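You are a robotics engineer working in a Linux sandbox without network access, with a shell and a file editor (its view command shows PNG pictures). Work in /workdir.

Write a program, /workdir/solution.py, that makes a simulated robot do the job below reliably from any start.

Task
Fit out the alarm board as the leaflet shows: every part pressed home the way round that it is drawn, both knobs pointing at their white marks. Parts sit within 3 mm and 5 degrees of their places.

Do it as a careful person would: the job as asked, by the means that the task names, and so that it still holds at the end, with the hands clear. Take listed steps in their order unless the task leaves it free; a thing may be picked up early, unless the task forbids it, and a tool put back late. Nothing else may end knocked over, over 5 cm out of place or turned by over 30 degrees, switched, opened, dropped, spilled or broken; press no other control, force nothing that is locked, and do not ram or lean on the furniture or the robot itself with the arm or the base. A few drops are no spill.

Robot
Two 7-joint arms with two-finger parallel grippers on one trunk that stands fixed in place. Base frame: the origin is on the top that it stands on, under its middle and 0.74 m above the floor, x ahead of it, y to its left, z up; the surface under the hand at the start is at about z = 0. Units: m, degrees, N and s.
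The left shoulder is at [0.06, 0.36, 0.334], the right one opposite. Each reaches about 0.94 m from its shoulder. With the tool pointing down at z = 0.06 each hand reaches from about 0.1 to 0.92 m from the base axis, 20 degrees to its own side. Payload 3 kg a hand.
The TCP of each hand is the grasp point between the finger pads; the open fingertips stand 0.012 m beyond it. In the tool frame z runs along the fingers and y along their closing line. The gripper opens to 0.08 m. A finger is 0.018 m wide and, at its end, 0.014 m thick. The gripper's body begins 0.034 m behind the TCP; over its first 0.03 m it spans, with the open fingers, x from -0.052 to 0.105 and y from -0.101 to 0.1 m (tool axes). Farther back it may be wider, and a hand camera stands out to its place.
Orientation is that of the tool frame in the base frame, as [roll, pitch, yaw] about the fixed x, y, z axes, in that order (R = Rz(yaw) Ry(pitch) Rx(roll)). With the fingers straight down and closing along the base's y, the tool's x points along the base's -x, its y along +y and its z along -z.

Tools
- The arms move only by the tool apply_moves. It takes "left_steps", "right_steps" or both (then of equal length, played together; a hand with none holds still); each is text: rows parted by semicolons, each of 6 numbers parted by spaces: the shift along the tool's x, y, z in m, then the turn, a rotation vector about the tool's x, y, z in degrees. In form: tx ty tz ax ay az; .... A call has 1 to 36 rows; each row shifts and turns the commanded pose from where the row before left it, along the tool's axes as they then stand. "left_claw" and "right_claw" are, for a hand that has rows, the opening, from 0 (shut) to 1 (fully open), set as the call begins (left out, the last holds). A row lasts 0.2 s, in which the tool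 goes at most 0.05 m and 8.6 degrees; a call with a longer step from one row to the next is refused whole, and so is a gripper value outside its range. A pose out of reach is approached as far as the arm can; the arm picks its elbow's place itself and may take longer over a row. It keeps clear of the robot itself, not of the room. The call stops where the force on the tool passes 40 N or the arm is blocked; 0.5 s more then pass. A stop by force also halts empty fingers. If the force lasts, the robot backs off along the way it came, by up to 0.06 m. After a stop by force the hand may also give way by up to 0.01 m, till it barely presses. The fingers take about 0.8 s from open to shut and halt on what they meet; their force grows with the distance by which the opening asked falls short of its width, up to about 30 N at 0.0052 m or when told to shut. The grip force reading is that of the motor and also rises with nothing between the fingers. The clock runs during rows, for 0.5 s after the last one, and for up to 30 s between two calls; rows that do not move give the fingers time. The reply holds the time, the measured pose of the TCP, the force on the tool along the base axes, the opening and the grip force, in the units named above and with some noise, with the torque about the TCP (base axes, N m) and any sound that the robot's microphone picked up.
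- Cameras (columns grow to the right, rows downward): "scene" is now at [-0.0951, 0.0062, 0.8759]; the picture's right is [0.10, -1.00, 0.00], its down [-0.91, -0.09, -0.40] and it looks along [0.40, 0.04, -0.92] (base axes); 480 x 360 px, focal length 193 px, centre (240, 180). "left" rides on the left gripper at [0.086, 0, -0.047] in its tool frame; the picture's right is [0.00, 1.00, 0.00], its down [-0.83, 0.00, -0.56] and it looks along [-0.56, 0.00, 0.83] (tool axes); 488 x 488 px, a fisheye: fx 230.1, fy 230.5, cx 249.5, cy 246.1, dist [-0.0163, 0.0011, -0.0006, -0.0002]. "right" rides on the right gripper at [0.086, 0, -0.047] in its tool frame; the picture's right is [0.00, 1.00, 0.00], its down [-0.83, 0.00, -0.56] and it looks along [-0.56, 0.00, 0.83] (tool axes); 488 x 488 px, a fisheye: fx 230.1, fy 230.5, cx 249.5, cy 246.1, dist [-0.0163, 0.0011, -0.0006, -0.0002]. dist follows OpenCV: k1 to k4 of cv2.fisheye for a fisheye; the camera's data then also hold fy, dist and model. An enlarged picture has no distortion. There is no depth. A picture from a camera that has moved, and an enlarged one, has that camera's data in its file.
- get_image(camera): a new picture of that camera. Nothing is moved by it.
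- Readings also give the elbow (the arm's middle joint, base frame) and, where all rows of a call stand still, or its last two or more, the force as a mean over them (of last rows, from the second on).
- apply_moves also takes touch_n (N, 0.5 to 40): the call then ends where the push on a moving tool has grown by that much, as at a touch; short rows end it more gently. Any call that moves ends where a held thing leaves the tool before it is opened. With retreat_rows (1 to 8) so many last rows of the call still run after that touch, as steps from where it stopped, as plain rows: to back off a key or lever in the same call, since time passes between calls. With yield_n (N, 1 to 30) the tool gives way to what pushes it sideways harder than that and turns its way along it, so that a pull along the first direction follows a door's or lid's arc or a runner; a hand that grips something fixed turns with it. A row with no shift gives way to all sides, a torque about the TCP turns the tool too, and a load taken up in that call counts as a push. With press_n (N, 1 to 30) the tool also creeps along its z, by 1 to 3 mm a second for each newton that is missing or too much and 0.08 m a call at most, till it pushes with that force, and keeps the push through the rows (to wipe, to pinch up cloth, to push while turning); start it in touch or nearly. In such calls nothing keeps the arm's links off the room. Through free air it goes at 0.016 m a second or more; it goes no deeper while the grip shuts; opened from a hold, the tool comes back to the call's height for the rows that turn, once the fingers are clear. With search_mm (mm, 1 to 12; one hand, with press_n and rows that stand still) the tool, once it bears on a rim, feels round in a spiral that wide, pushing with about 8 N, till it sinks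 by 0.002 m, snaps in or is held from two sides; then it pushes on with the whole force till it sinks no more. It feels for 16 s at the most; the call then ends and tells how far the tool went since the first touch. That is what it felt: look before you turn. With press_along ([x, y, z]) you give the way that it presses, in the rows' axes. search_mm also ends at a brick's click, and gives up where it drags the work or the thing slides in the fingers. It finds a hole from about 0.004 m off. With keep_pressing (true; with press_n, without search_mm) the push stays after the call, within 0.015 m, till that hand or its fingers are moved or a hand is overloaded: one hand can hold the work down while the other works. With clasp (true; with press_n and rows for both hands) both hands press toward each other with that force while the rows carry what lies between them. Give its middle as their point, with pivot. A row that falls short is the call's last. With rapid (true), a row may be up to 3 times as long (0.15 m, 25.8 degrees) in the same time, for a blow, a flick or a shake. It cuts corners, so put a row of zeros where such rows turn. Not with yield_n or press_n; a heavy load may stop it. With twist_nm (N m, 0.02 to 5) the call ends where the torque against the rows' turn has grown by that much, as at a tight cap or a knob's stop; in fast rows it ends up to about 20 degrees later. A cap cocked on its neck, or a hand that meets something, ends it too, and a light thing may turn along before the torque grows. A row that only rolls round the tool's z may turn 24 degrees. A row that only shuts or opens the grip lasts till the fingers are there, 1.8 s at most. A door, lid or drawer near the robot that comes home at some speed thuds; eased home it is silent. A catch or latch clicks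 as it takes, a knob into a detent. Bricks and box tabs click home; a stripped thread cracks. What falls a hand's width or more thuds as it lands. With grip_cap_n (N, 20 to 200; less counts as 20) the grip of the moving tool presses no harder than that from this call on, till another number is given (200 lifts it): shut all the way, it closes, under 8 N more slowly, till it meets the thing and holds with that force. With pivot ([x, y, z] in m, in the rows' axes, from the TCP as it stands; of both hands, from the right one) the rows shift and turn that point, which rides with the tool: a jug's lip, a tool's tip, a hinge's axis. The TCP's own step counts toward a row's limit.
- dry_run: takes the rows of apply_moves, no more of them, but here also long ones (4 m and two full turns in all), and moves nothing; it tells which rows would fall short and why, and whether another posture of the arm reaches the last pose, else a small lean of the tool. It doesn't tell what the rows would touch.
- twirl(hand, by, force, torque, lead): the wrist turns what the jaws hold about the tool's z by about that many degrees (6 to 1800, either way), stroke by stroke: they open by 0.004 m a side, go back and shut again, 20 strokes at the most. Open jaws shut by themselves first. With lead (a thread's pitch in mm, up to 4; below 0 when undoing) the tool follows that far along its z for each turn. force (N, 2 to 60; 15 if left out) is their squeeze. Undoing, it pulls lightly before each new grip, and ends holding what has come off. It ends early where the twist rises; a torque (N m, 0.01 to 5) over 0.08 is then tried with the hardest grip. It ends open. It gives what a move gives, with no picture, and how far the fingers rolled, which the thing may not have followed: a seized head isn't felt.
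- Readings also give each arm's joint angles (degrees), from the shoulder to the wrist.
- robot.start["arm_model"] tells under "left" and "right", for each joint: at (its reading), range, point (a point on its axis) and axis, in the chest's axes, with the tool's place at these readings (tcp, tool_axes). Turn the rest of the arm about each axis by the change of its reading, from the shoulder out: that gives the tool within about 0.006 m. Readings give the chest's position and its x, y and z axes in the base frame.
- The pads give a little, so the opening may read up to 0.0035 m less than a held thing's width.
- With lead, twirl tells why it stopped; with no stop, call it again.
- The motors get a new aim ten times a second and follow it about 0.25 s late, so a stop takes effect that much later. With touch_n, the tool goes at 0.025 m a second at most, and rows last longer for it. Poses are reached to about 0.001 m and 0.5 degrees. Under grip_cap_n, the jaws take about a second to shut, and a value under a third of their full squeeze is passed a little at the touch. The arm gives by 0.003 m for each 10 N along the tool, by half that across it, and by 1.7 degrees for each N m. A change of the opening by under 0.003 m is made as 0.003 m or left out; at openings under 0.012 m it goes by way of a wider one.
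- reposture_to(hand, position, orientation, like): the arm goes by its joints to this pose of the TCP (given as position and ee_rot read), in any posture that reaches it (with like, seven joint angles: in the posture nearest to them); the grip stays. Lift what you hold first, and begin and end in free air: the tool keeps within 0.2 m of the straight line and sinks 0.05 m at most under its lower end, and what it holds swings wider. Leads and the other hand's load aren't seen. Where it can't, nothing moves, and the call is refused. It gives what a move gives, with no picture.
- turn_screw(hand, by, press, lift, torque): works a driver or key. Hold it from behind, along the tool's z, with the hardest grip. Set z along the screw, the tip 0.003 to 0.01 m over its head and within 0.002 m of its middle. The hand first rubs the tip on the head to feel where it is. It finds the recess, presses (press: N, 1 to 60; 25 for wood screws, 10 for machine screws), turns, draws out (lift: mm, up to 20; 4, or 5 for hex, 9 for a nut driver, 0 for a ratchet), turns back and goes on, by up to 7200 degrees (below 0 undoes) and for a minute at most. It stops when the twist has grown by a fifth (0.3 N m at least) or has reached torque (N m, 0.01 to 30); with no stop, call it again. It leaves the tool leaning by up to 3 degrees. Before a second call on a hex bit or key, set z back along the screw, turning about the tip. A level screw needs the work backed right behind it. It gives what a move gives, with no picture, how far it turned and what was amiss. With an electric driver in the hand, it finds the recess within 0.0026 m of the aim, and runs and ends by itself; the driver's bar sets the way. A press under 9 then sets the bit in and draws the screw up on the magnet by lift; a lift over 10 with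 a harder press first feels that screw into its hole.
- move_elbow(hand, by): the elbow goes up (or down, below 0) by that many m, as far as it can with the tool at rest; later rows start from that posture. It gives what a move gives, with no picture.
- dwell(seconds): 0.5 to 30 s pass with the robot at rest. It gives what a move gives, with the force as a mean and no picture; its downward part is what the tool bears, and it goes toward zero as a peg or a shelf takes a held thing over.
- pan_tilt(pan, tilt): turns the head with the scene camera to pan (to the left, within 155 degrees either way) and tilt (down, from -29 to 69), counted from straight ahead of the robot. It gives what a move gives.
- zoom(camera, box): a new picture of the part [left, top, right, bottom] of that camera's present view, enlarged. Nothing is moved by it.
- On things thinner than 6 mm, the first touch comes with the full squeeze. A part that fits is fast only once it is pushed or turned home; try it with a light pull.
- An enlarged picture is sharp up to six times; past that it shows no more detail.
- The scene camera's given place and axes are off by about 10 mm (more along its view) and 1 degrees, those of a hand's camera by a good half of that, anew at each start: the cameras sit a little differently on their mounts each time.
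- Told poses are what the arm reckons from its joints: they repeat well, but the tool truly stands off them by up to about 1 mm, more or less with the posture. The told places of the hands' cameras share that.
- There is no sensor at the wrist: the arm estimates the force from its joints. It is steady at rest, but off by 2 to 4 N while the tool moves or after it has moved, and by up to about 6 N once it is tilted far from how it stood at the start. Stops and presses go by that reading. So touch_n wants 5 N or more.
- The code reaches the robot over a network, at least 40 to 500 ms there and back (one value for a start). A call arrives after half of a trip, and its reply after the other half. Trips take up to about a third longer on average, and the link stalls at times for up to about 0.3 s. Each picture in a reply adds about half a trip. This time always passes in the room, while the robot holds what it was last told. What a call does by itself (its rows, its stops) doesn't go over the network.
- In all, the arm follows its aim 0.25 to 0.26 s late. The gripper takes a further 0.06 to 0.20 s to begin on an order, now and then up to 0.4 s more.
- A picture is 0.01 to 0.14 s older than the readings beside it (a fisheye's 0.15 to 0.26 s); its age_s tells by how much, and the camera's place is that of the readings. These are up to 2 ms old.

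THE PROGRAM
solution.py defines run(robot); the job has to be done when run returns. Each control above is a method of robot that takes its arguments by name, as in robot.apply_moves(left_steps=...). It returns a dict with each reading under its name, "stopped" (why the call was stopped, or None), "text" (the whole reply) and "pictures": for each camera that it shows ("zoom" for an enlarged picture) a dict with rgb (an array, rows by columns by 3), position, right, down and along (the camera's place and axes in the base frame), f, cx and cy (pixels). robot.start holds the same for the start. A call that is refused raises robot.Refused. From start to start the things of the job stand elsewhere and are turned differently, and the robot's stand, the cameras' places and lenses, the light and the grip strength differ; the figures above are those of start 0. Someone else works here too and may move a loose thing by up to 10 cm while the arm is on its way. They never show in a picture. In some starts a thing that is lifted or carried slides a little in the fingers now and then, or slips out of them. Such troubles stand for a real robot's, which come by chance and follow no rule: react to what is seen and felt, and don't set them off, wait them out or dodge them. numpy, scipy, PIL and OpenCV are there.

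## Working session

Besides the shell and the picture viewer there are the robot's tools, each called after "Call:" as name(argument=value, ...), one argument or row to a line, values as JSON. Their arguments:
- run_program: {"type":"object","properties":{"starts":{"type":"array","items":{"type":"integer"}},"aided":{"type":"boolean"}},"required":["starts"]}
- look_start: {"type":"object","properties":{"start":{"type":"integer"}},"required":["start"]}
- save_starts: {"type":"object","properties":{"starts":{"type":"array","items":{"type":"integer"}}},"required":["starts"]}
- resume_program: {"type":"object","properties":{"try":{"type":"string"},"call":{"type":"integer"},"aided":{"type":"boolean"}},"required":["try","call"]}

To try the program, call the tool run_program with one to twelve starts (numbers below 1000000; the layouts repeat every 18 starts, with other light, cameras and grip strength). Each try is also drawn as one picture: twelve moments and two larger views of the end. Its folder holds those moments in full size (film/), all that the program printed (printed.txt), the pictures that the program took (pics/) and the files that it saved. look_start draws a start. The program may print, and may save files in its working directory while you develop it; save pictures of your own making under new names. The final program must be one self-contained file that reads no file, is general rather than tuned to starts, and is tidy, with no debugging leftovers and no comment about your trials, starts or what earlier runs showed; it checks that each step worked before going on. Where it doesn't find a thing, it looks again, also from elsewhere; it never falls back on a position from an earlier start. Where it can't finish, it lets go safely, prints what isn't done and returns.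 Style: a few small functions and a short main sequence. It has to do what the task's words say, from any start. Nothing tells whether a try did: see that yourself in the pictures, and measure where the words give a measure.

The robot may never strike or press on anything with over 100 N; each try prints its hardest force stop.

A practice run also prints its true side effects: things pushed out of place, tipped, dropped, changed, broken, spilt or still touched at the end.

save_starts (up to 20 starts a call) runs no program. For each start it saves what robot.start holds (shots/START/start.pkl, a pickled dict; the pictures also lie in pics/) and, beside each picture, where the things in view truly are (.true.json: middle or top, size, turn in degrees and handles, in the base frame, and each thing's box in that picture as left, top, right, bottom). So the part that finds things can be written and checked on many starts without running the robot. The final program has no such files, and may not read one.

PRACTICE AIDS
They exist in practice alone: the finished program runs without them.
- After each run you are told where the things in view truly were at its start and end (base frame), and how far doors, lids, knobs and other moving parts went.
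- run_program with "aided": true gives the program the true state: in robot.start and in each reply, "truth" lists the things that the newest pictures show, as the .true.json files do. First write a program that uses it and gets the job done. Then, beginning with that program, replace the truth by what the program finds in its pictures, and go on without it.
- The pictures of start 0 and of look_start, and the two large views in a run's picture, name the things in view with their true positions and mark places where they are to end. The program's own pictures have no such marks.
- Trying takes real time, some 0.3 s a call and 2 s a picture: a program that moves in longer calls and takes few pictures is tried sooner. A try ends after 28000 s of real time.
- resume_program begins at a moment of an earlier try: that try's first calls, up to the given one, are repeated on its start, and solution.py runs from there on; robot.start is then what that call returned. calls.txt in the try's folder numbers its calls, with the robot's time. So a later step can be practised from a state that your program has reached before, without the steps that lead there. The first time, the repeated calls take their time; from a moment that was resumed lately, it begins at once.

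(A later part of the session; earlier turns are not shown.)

View /workdir/runs/003_start0/film.png

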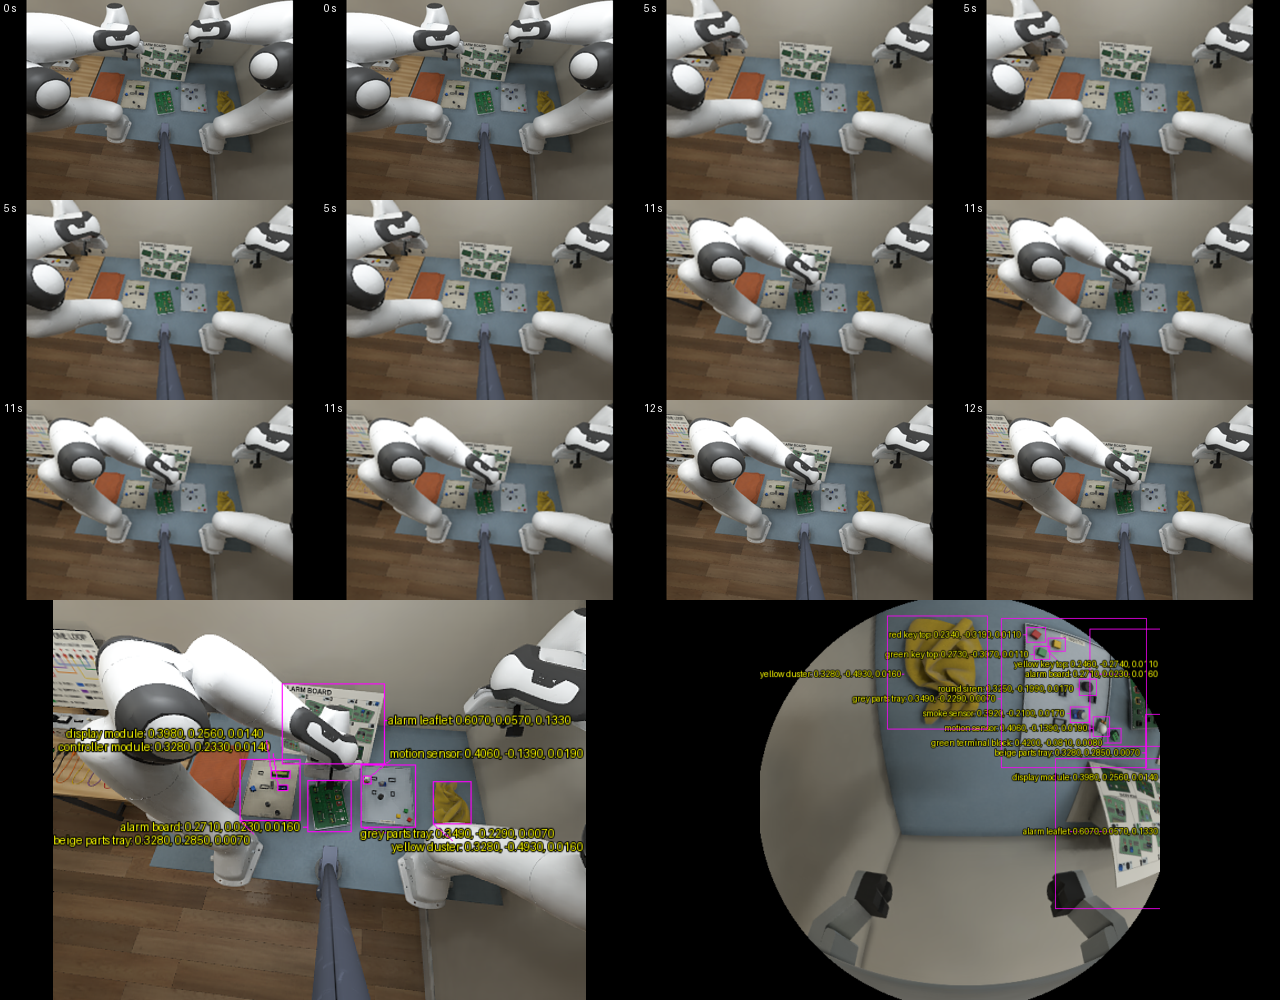

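```bash
cd /workdir; mkdir -p tmp; cat > mont.py <<'EOF'
import sys, cv2, numpy as np
def mont(ims, cols, scale=1.0, labels=None):
    ims=[cv2.resize(i,None,fx=scale,fy=scale,interpolation=cv2.INTER_CUBIC if scale>1 else cv2.INTER_AREA) if scale!=1 else i for i in ims]
    h=max(i.shape[0] for i in ims); w=max(i.shape[1] for i in ims)
    rows=(len(ims)+cols-1)//cols
    out=np.zeros((rows*h,cols*w,3),np.uint8)
    for k,i in enumerate(ims):
        if i.ndim==2: i=np.dstack([i]*3)
        out[k//cols*h:k//cols*h+i.shape[0],k%cols*w:k%cols*w+i.shape[1]]=i
        if labels: cv2.putText(out,str(labels[k]),(k%cols*w+3,k//cols*h+13),0,0.45,(0,255,255),1)
    return out
if __name__=='__main__':
    out,cols,scale,rot=sys.argv[1],int(sys.argv[2]),float(sys.argv[3]),int(sys.argv[4])
    ims=[np.ascontiguousarray(np.rot90(cv2.imread(f),rot)) for f in sys.argv[5:]]
    cv2.imwrite(out,mont(ims,cols,scale,[f.split('/')[-1] for f in sys.argv[5:]]))
EOF
P=runs/003_start0/pics; python3 mont.py tmp/a.png 2 1.5 0 $P/00[3-6]_zoom.png; python3 mont.py tmp/b.png 2 1.4 2 $P/014_zoom.png $P/013_zoom.png $P/012_zoom.png $P/011_zoom.png;  python3 mont.py tmp/c.png 3 1 0 $P/01[7-9]_zoom.png $P/02*_zoom.png $P/009_left.png
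```

```text
(no output)
```

View /workdir/tmp/a.png

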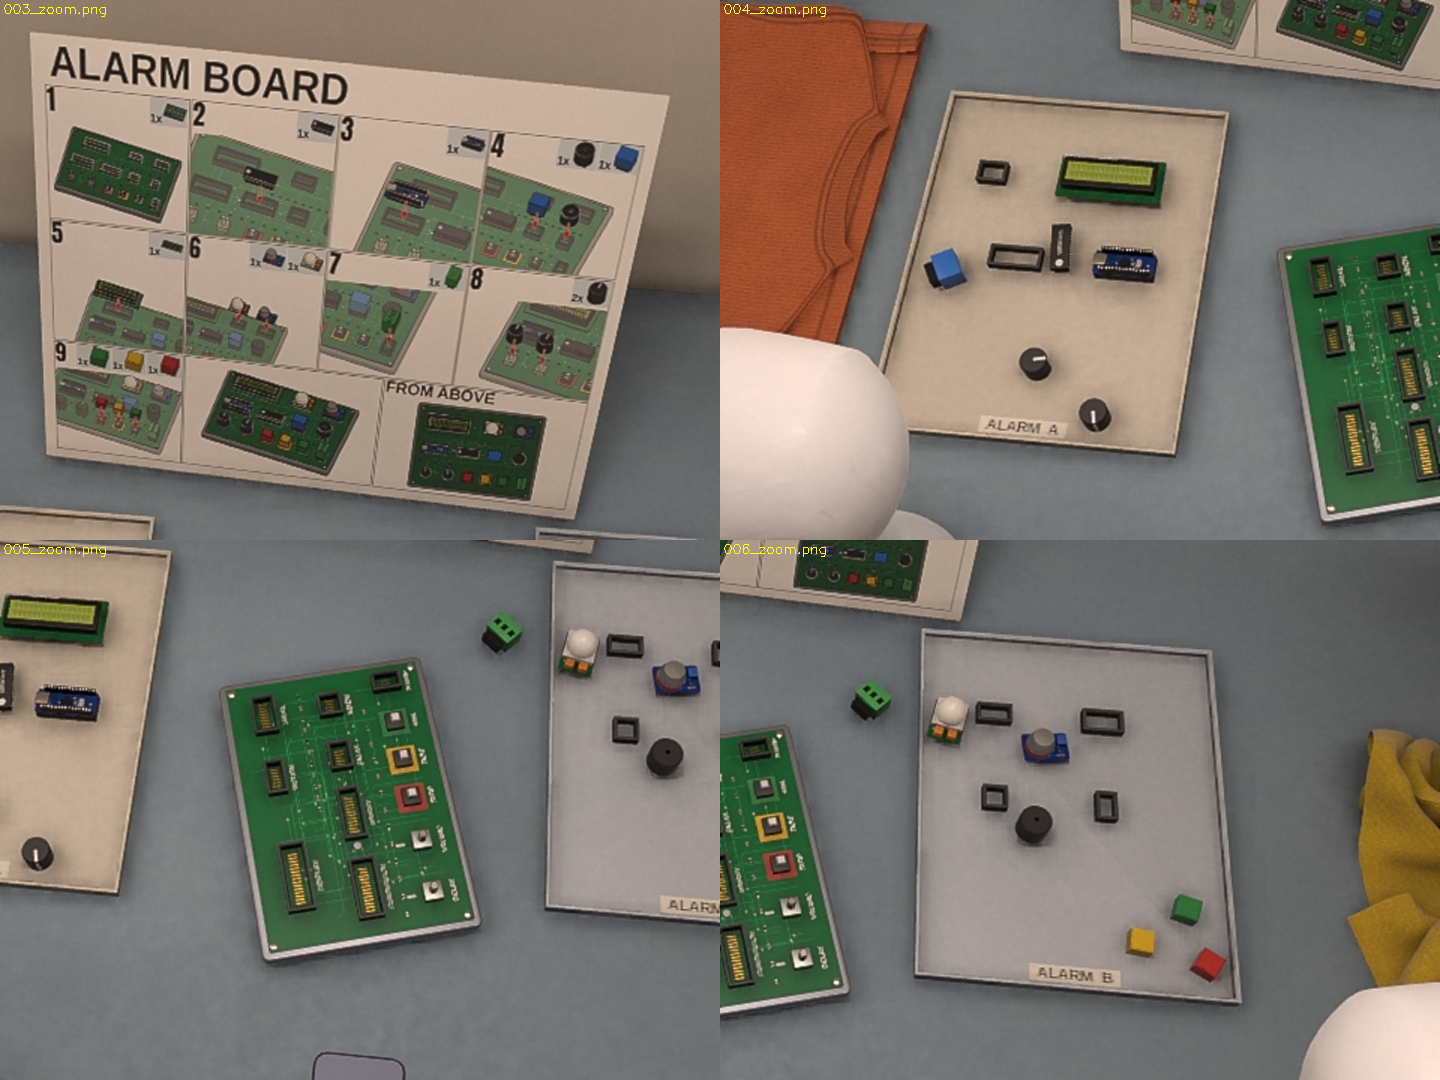

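View /workdir/tmp/b.png

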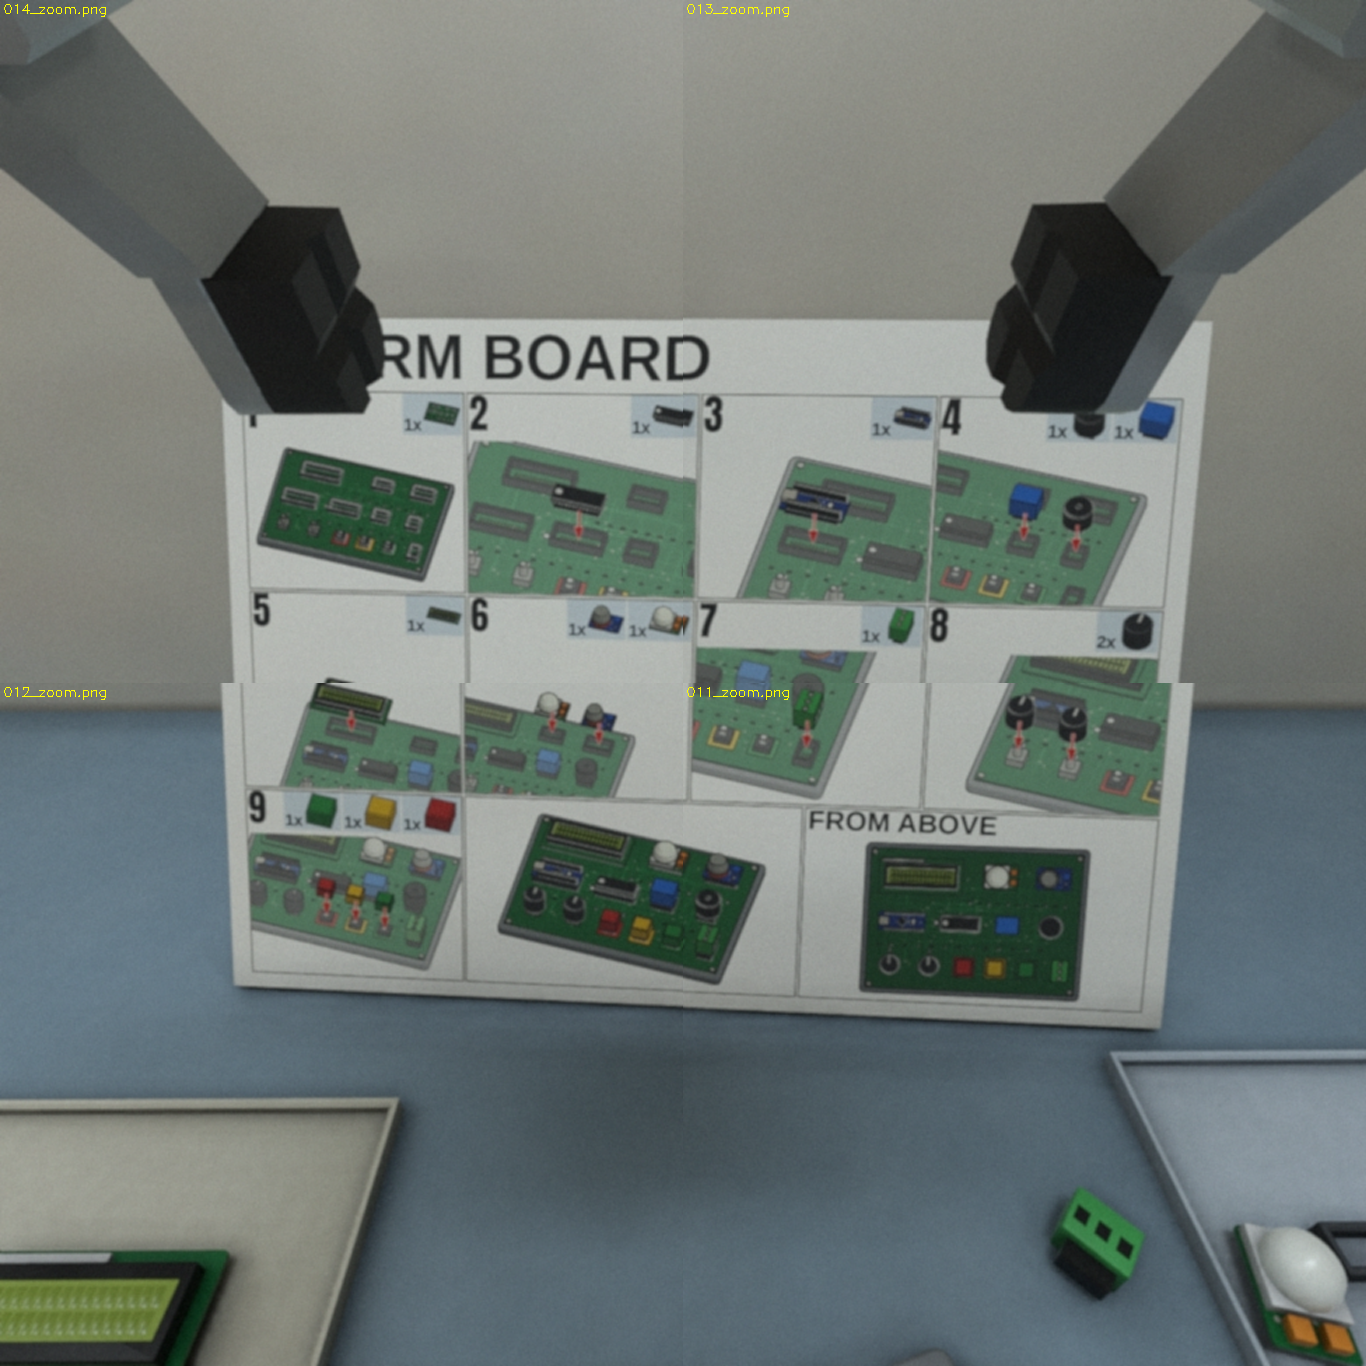

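View /workdir/tmp/c.png

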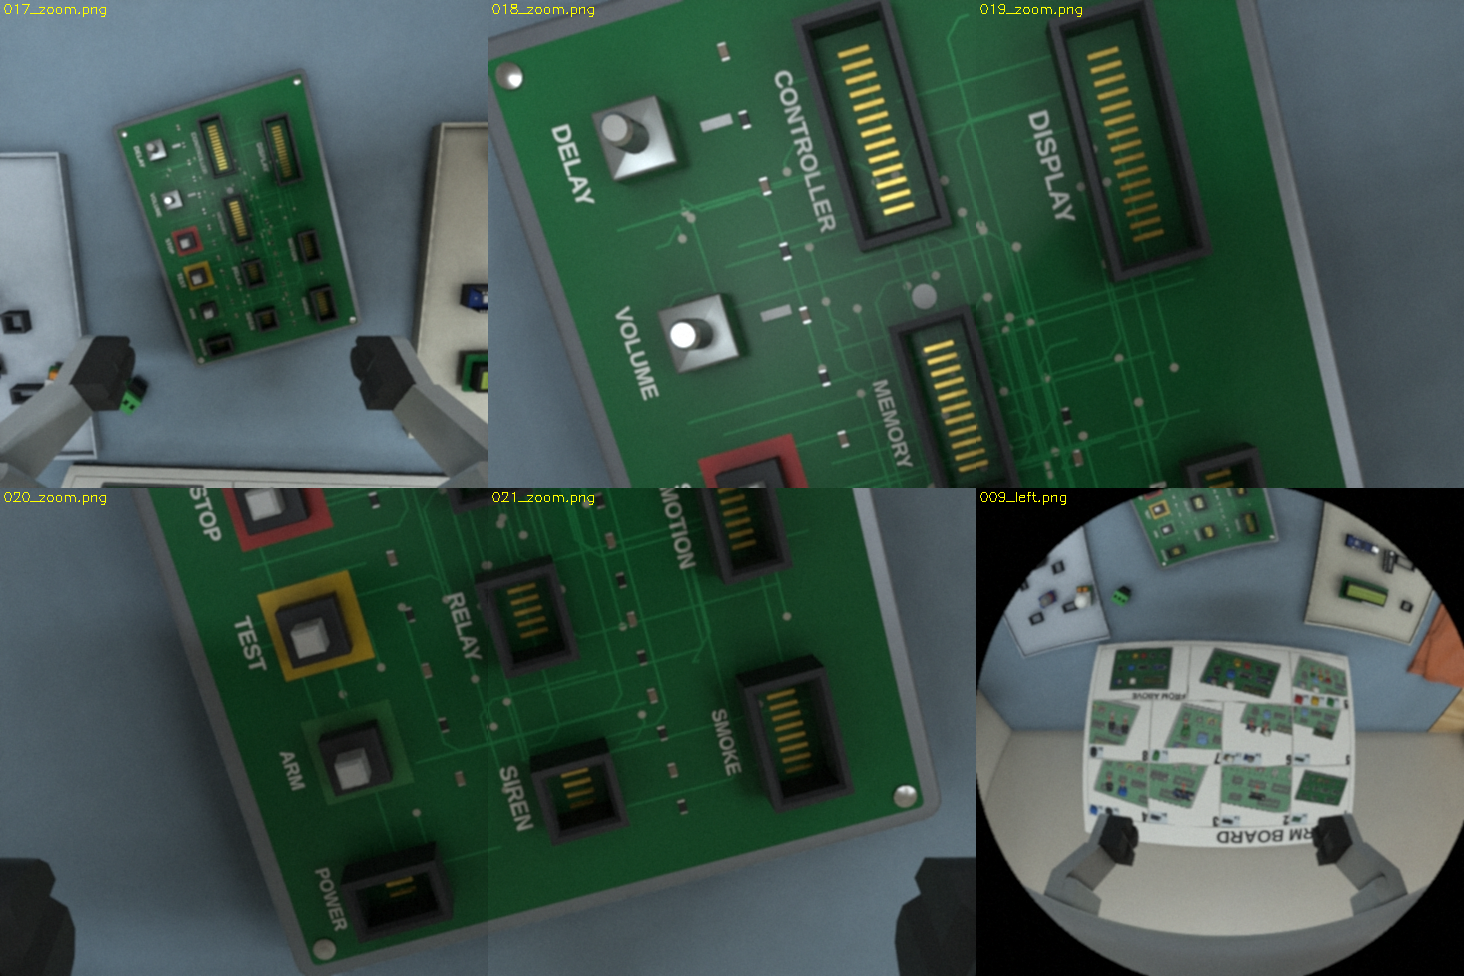

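```bash
cd /workdir; cat > base.py <<'EOF'
import numpy as np, pickle, cv2
from scipy.spatial.transform import Rotation as Rot
D=np.diag([-1.,1,-1])
def Rz(a): return Rot.from_euler('z',a,degrees=True).as_matrix()
def Ry(a): return Rot.from_euler('y',a,degrees=True).as_matrix()
def Rx(a): return Rot.from_euler('x',a,degrees=True).as_matrix()
CAMP=np.array([0.086,0,-0.047])
class Bot:
    def __init__(s,robot):
        s.robot=robot; s.r=robot.start; s.log=[]
        s.truth={}
        s.note(s.r)
    def note(s,r):
        for t in r.get('truth',[]) if isinstance(r.get('truth'),list) else r.get('truth',{}).get('things',[]):
            n=t['name']
            if n=='pointer knob' and n in s.truth and np.linalg.norm(np.subtract(s.truth[n]['centre'],t['centre']))>0.01: n+='2'
            s.truth[n]=t
    def pose(s,h):
        return np.array(s.r[h+'_position']), Rot.from_euler('xyz', s.r[h+'_ee_rot'], degrees=True).as_matrix()
    def rows(s,p0,R0,p1,R1,ds=0.045,da=8.0):
        rv=Rot.from_matrix(R0.T@R1).as_rotvec()
        n=int(max(1,np.ceil(np.linalg.norm(p1-p0)/ds),np.ceil(np.degrees(np.linalg.norm(rv))/da)))
        out=[]
        for i in range(n):
            R=R0@Rot.from_rotvec(rv*i/n).as_matrix()
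            out.append(list(R.T@(p1-p0)/n)+list(np.degrees(rv)/n))
        return out
    def send(s,h,rows,**k):
        k={(h+'_claw' if a=='claw' else a):b for a,b in k.items()}
        s.r=s.robot.apply_moves(**{h+'_steps':'; '.join(' '.join('%.6f'%v for v in r) for r in rows)},**k)
        return s.r
    def go(s,h,p,R,ds=0.045,da=8.0,still=2,**k):
        p0,R0=s.pose(h)
        r=s.send(h,s.rows(p0,R0,np.array(p,float),R,ds,da)+[[0]*6]*still,**k)
        if r['stopped']: print('STOP',r['stopped'])
        return r
    def pic(s,cam,box=None,tag=''):
        r=s.robot.zoom(camera=cam,box=[int(round(b)) for b in box]) if box is not None else s.robot.get_image(camera=cam)
        p=dict(r['pictures']['zoom' if box is not None else cam]); p['tag']=tag; p['cam']=cam; p['box']=box
        if cam!='scene': p['tool']=s.pose(cam); p['width']=s.r[cam+'_gripper_width']
        s.note(r); p['truth']=dict(s.truth)
        s.log.append(p); return p
    def pix(s,h,X):
        p,R=s.pose(h); c=R.T@(np.array(X)-p)-CAMP
        v=np.array([c[1],-0.8276*c[0]-0.5613*c[2],-0.5613*c[0]+0.8276*c[2]])
        th=np.arctan2(np.hypot(v[0],v[1]),v[2])
        return np.array([249.5,246.1])+230*th*(1-0.0163*th*th)*v[:2]/max(1e-9,np.hypot(v[0],v[1]))
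    def shot(s,h,X,half=42,tag=''):
        u=s.pix(h,X); return s.pic(h,[u[0]-half,u[1]-half,u[0]+half,u[1]+half],tag)
    def save(s): pickle.dump(s.log,open('log.pkl','wb'))
EOF
cat base.py > solution.py; cat >> solution.py <<'EOF'

def run(robot):
    b=Bot(robot)
    print(type(robot.start['truth']))
    b.go('left',[0.45,0.5,0.35],D); b.go('right',[0.45,-0.45,0.35],D)
    b.pic('scene',[150,110,340,240])
    T=b.truth; L=np.array(T['alarm leaflet']['centre'])
    R=Ry(-20)@D
    for dy in (0.12,0,-0.12):
        b.go('left',[L[0]-0.13,L[1]+dy,0.17],R)
        for z,dx in ((0.19,0.04),(0.12,0.0),(0.05,-0.05)):
            b.shot('left',[L[0]+dx,L[1]+dy,z],70,'leaf')
    b.go('left',[0.4,0.25,0.25],D)
    for h,names in (('left',['memory chip','controller module','display module','blue relay','pointer knob']),('right',['round siren','motion sensor','smoke sensor','green terminal block','red key top'])):
        for n in names:
            X=np.array(T[n]['centre'])
            R=Ry(20)@D
            b.go(h,X+[0,0,0.14]-R@CAMP,R); b.shot(h,X,42 if 'disp' not in n else 80,n)
            for yaw in (0,-90,90):
                R=Rz(yaw)@D
                b.go(h,X+R@[-0.02,0,-0.05],R); b.shot(h,X,48 if 'disp' not in n else 85,n)
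                if yaw==-90: b.go(h,X+[0,0,0.06],D)
            b.go(h,X+[0,0,0.1],D)
        b.go(h,[0.45,0.5 if h=='left' else -0.45,0.35],D)
    b.save()
EOF
```

```text
(no output)
```

Call:
run_program(
  starts=[0],
  aided=true,
)

```text
start 0: the program ran to its end; ended at 185 s after 118 calls; force stops 0; side effects: none; picture: runs/004_start0/film.png
truly, at the start (base frame, m): alarm board middle [0.271, 0.023, 0.016], turned 16.0 degrees; memory chip middle [0.337, 0.282, 0.011], turned 8.0 degrees; controller module middle [0.328, 0.233, 0.014], turned -90.0 degrees; blue relay middle [0.31, 0.364, 0.014], turned 30.0 degrees; round siren middle [0.325, -0.199, 0.017], turned -35.0 degrees; display module middle [0.398, 0.256, 0.014], turned -90.0 degrees; motion sensor middle [0.406, -0.139, 0.019], turned 168.0 degrees; smoke sensor middle [0.392, -0.21, 0.017], turned -82.0 degrees; green terminal block middle [0.42, -0.081, 0.008], turned 137.0 degrees; pointer knob middle [0.244, 0.283, 0.013], turned -166.0 degrees; pointer knob middle [0.21, 0.234, 0.013], turned 105.0 degrees; alarm leaflet middle [0.607, 0.057, 0.133], turned -93.0 degrees; beige parts tray middle [0.328, 0.285, 0.007], turned -90.0 degrees; grey parts tray middle [0.349, -0.229, 0.007], turned -90.0 degrees; orange t-shirt middle [0.375, 0.566, 0.007], its own corners (two of the hem, then the upper outer ends) [[0.237, 0.434, 0.011], [0.512, 0.433, 0.011], [0.422, 0.542, 0.005], [0.328, 0.544, 0.005]], the middle of its top edge [0.375, 0.455, 0.006], 44% lying open
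truly, at the end (base frame, m): alarm board middle [0.271, 0.023, 0.016], turned 16.0 degrees; memory chip middle [0.337, 0.282, 0.011], turned 8.0 degrees; controller module middle [0.328, 0.233, 0.014], turned -90.0 degrees; blue relay middle [0.31, 0.364, 0.014], turned 30.0 degrees; round siren middle [0.325, -0.199, 0.017], turned -35.0 degrees; display module middle [0.398, 0.256, 0.014], turned -90.0 degrees; motion sensor middle [0.406, -0.139, 0.019], turned 168.0 degrees; smoke sensor middle [0.392, -0.21, 0.017], turned -82.0 degrees; green terminal block middle [0.42, -0.081, 0.008], turned 137.0 degrees; pointer knob middle [0.244, 0.283, 0.013], turned -166.0 degrees; pointer knob middle [0.21, 0.234, 0.013], turned 105.0 degrees; red key top middle [0.234, -0.319, 0.011], turned -30.0 degrees; yellow key top middle [0.246, -0.274, 0.011], turned -6.0 degrees; green key top middle [0.273, -0.307, 0.011], turned -105.0 degrees; beige parts tray middle [0.328, 0.285, 0.007], turned -90.0 degrees; orange t-shirt middle [0.375, 0.566, 0.007], its own corners (two of the hem, then the upper outer ends) [[0.237, 0.434, 0.011], [0.512, 0.433, 0.011], [0.422, 0.542, 0.005], [0.328, 0.544, 0.005]], the middle of its top edge [0.375, 0.455, 0.006], 44% lying open
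<class 'list'>
```

```bash
cd /workdir; ls runs/004_start0; python3 -c "
import pickle,cv2,numpy as np
from mont import mont
L=pickle.load(open('runs/004_start0/log.pkl','rb'))
f=lambda p,r=0: np.ascontiguousarray(np.rot90(p['rgb'][...,::-1],r))
lf=[p for p in L if p['tag']=='leaf']
cv2.imwrite('tmp/a.png',mont([f(lf[i],2) for i in (0,3,6,1,4,7,2,5,8)],3))
o=L[10:]
for k in range(4):
    s=o[k*12:k*12+12]
    cv2.imwrite(f'tmp/p{k}.png',mont([f(p,2) for p in s],4,1,[str(10+k*12+i)+p['tag'] for i,p in enumerate(s)]))
"
```

```text
calls.txt
film
film.png
log.pkl
pics
printed.txt
solution.py
```

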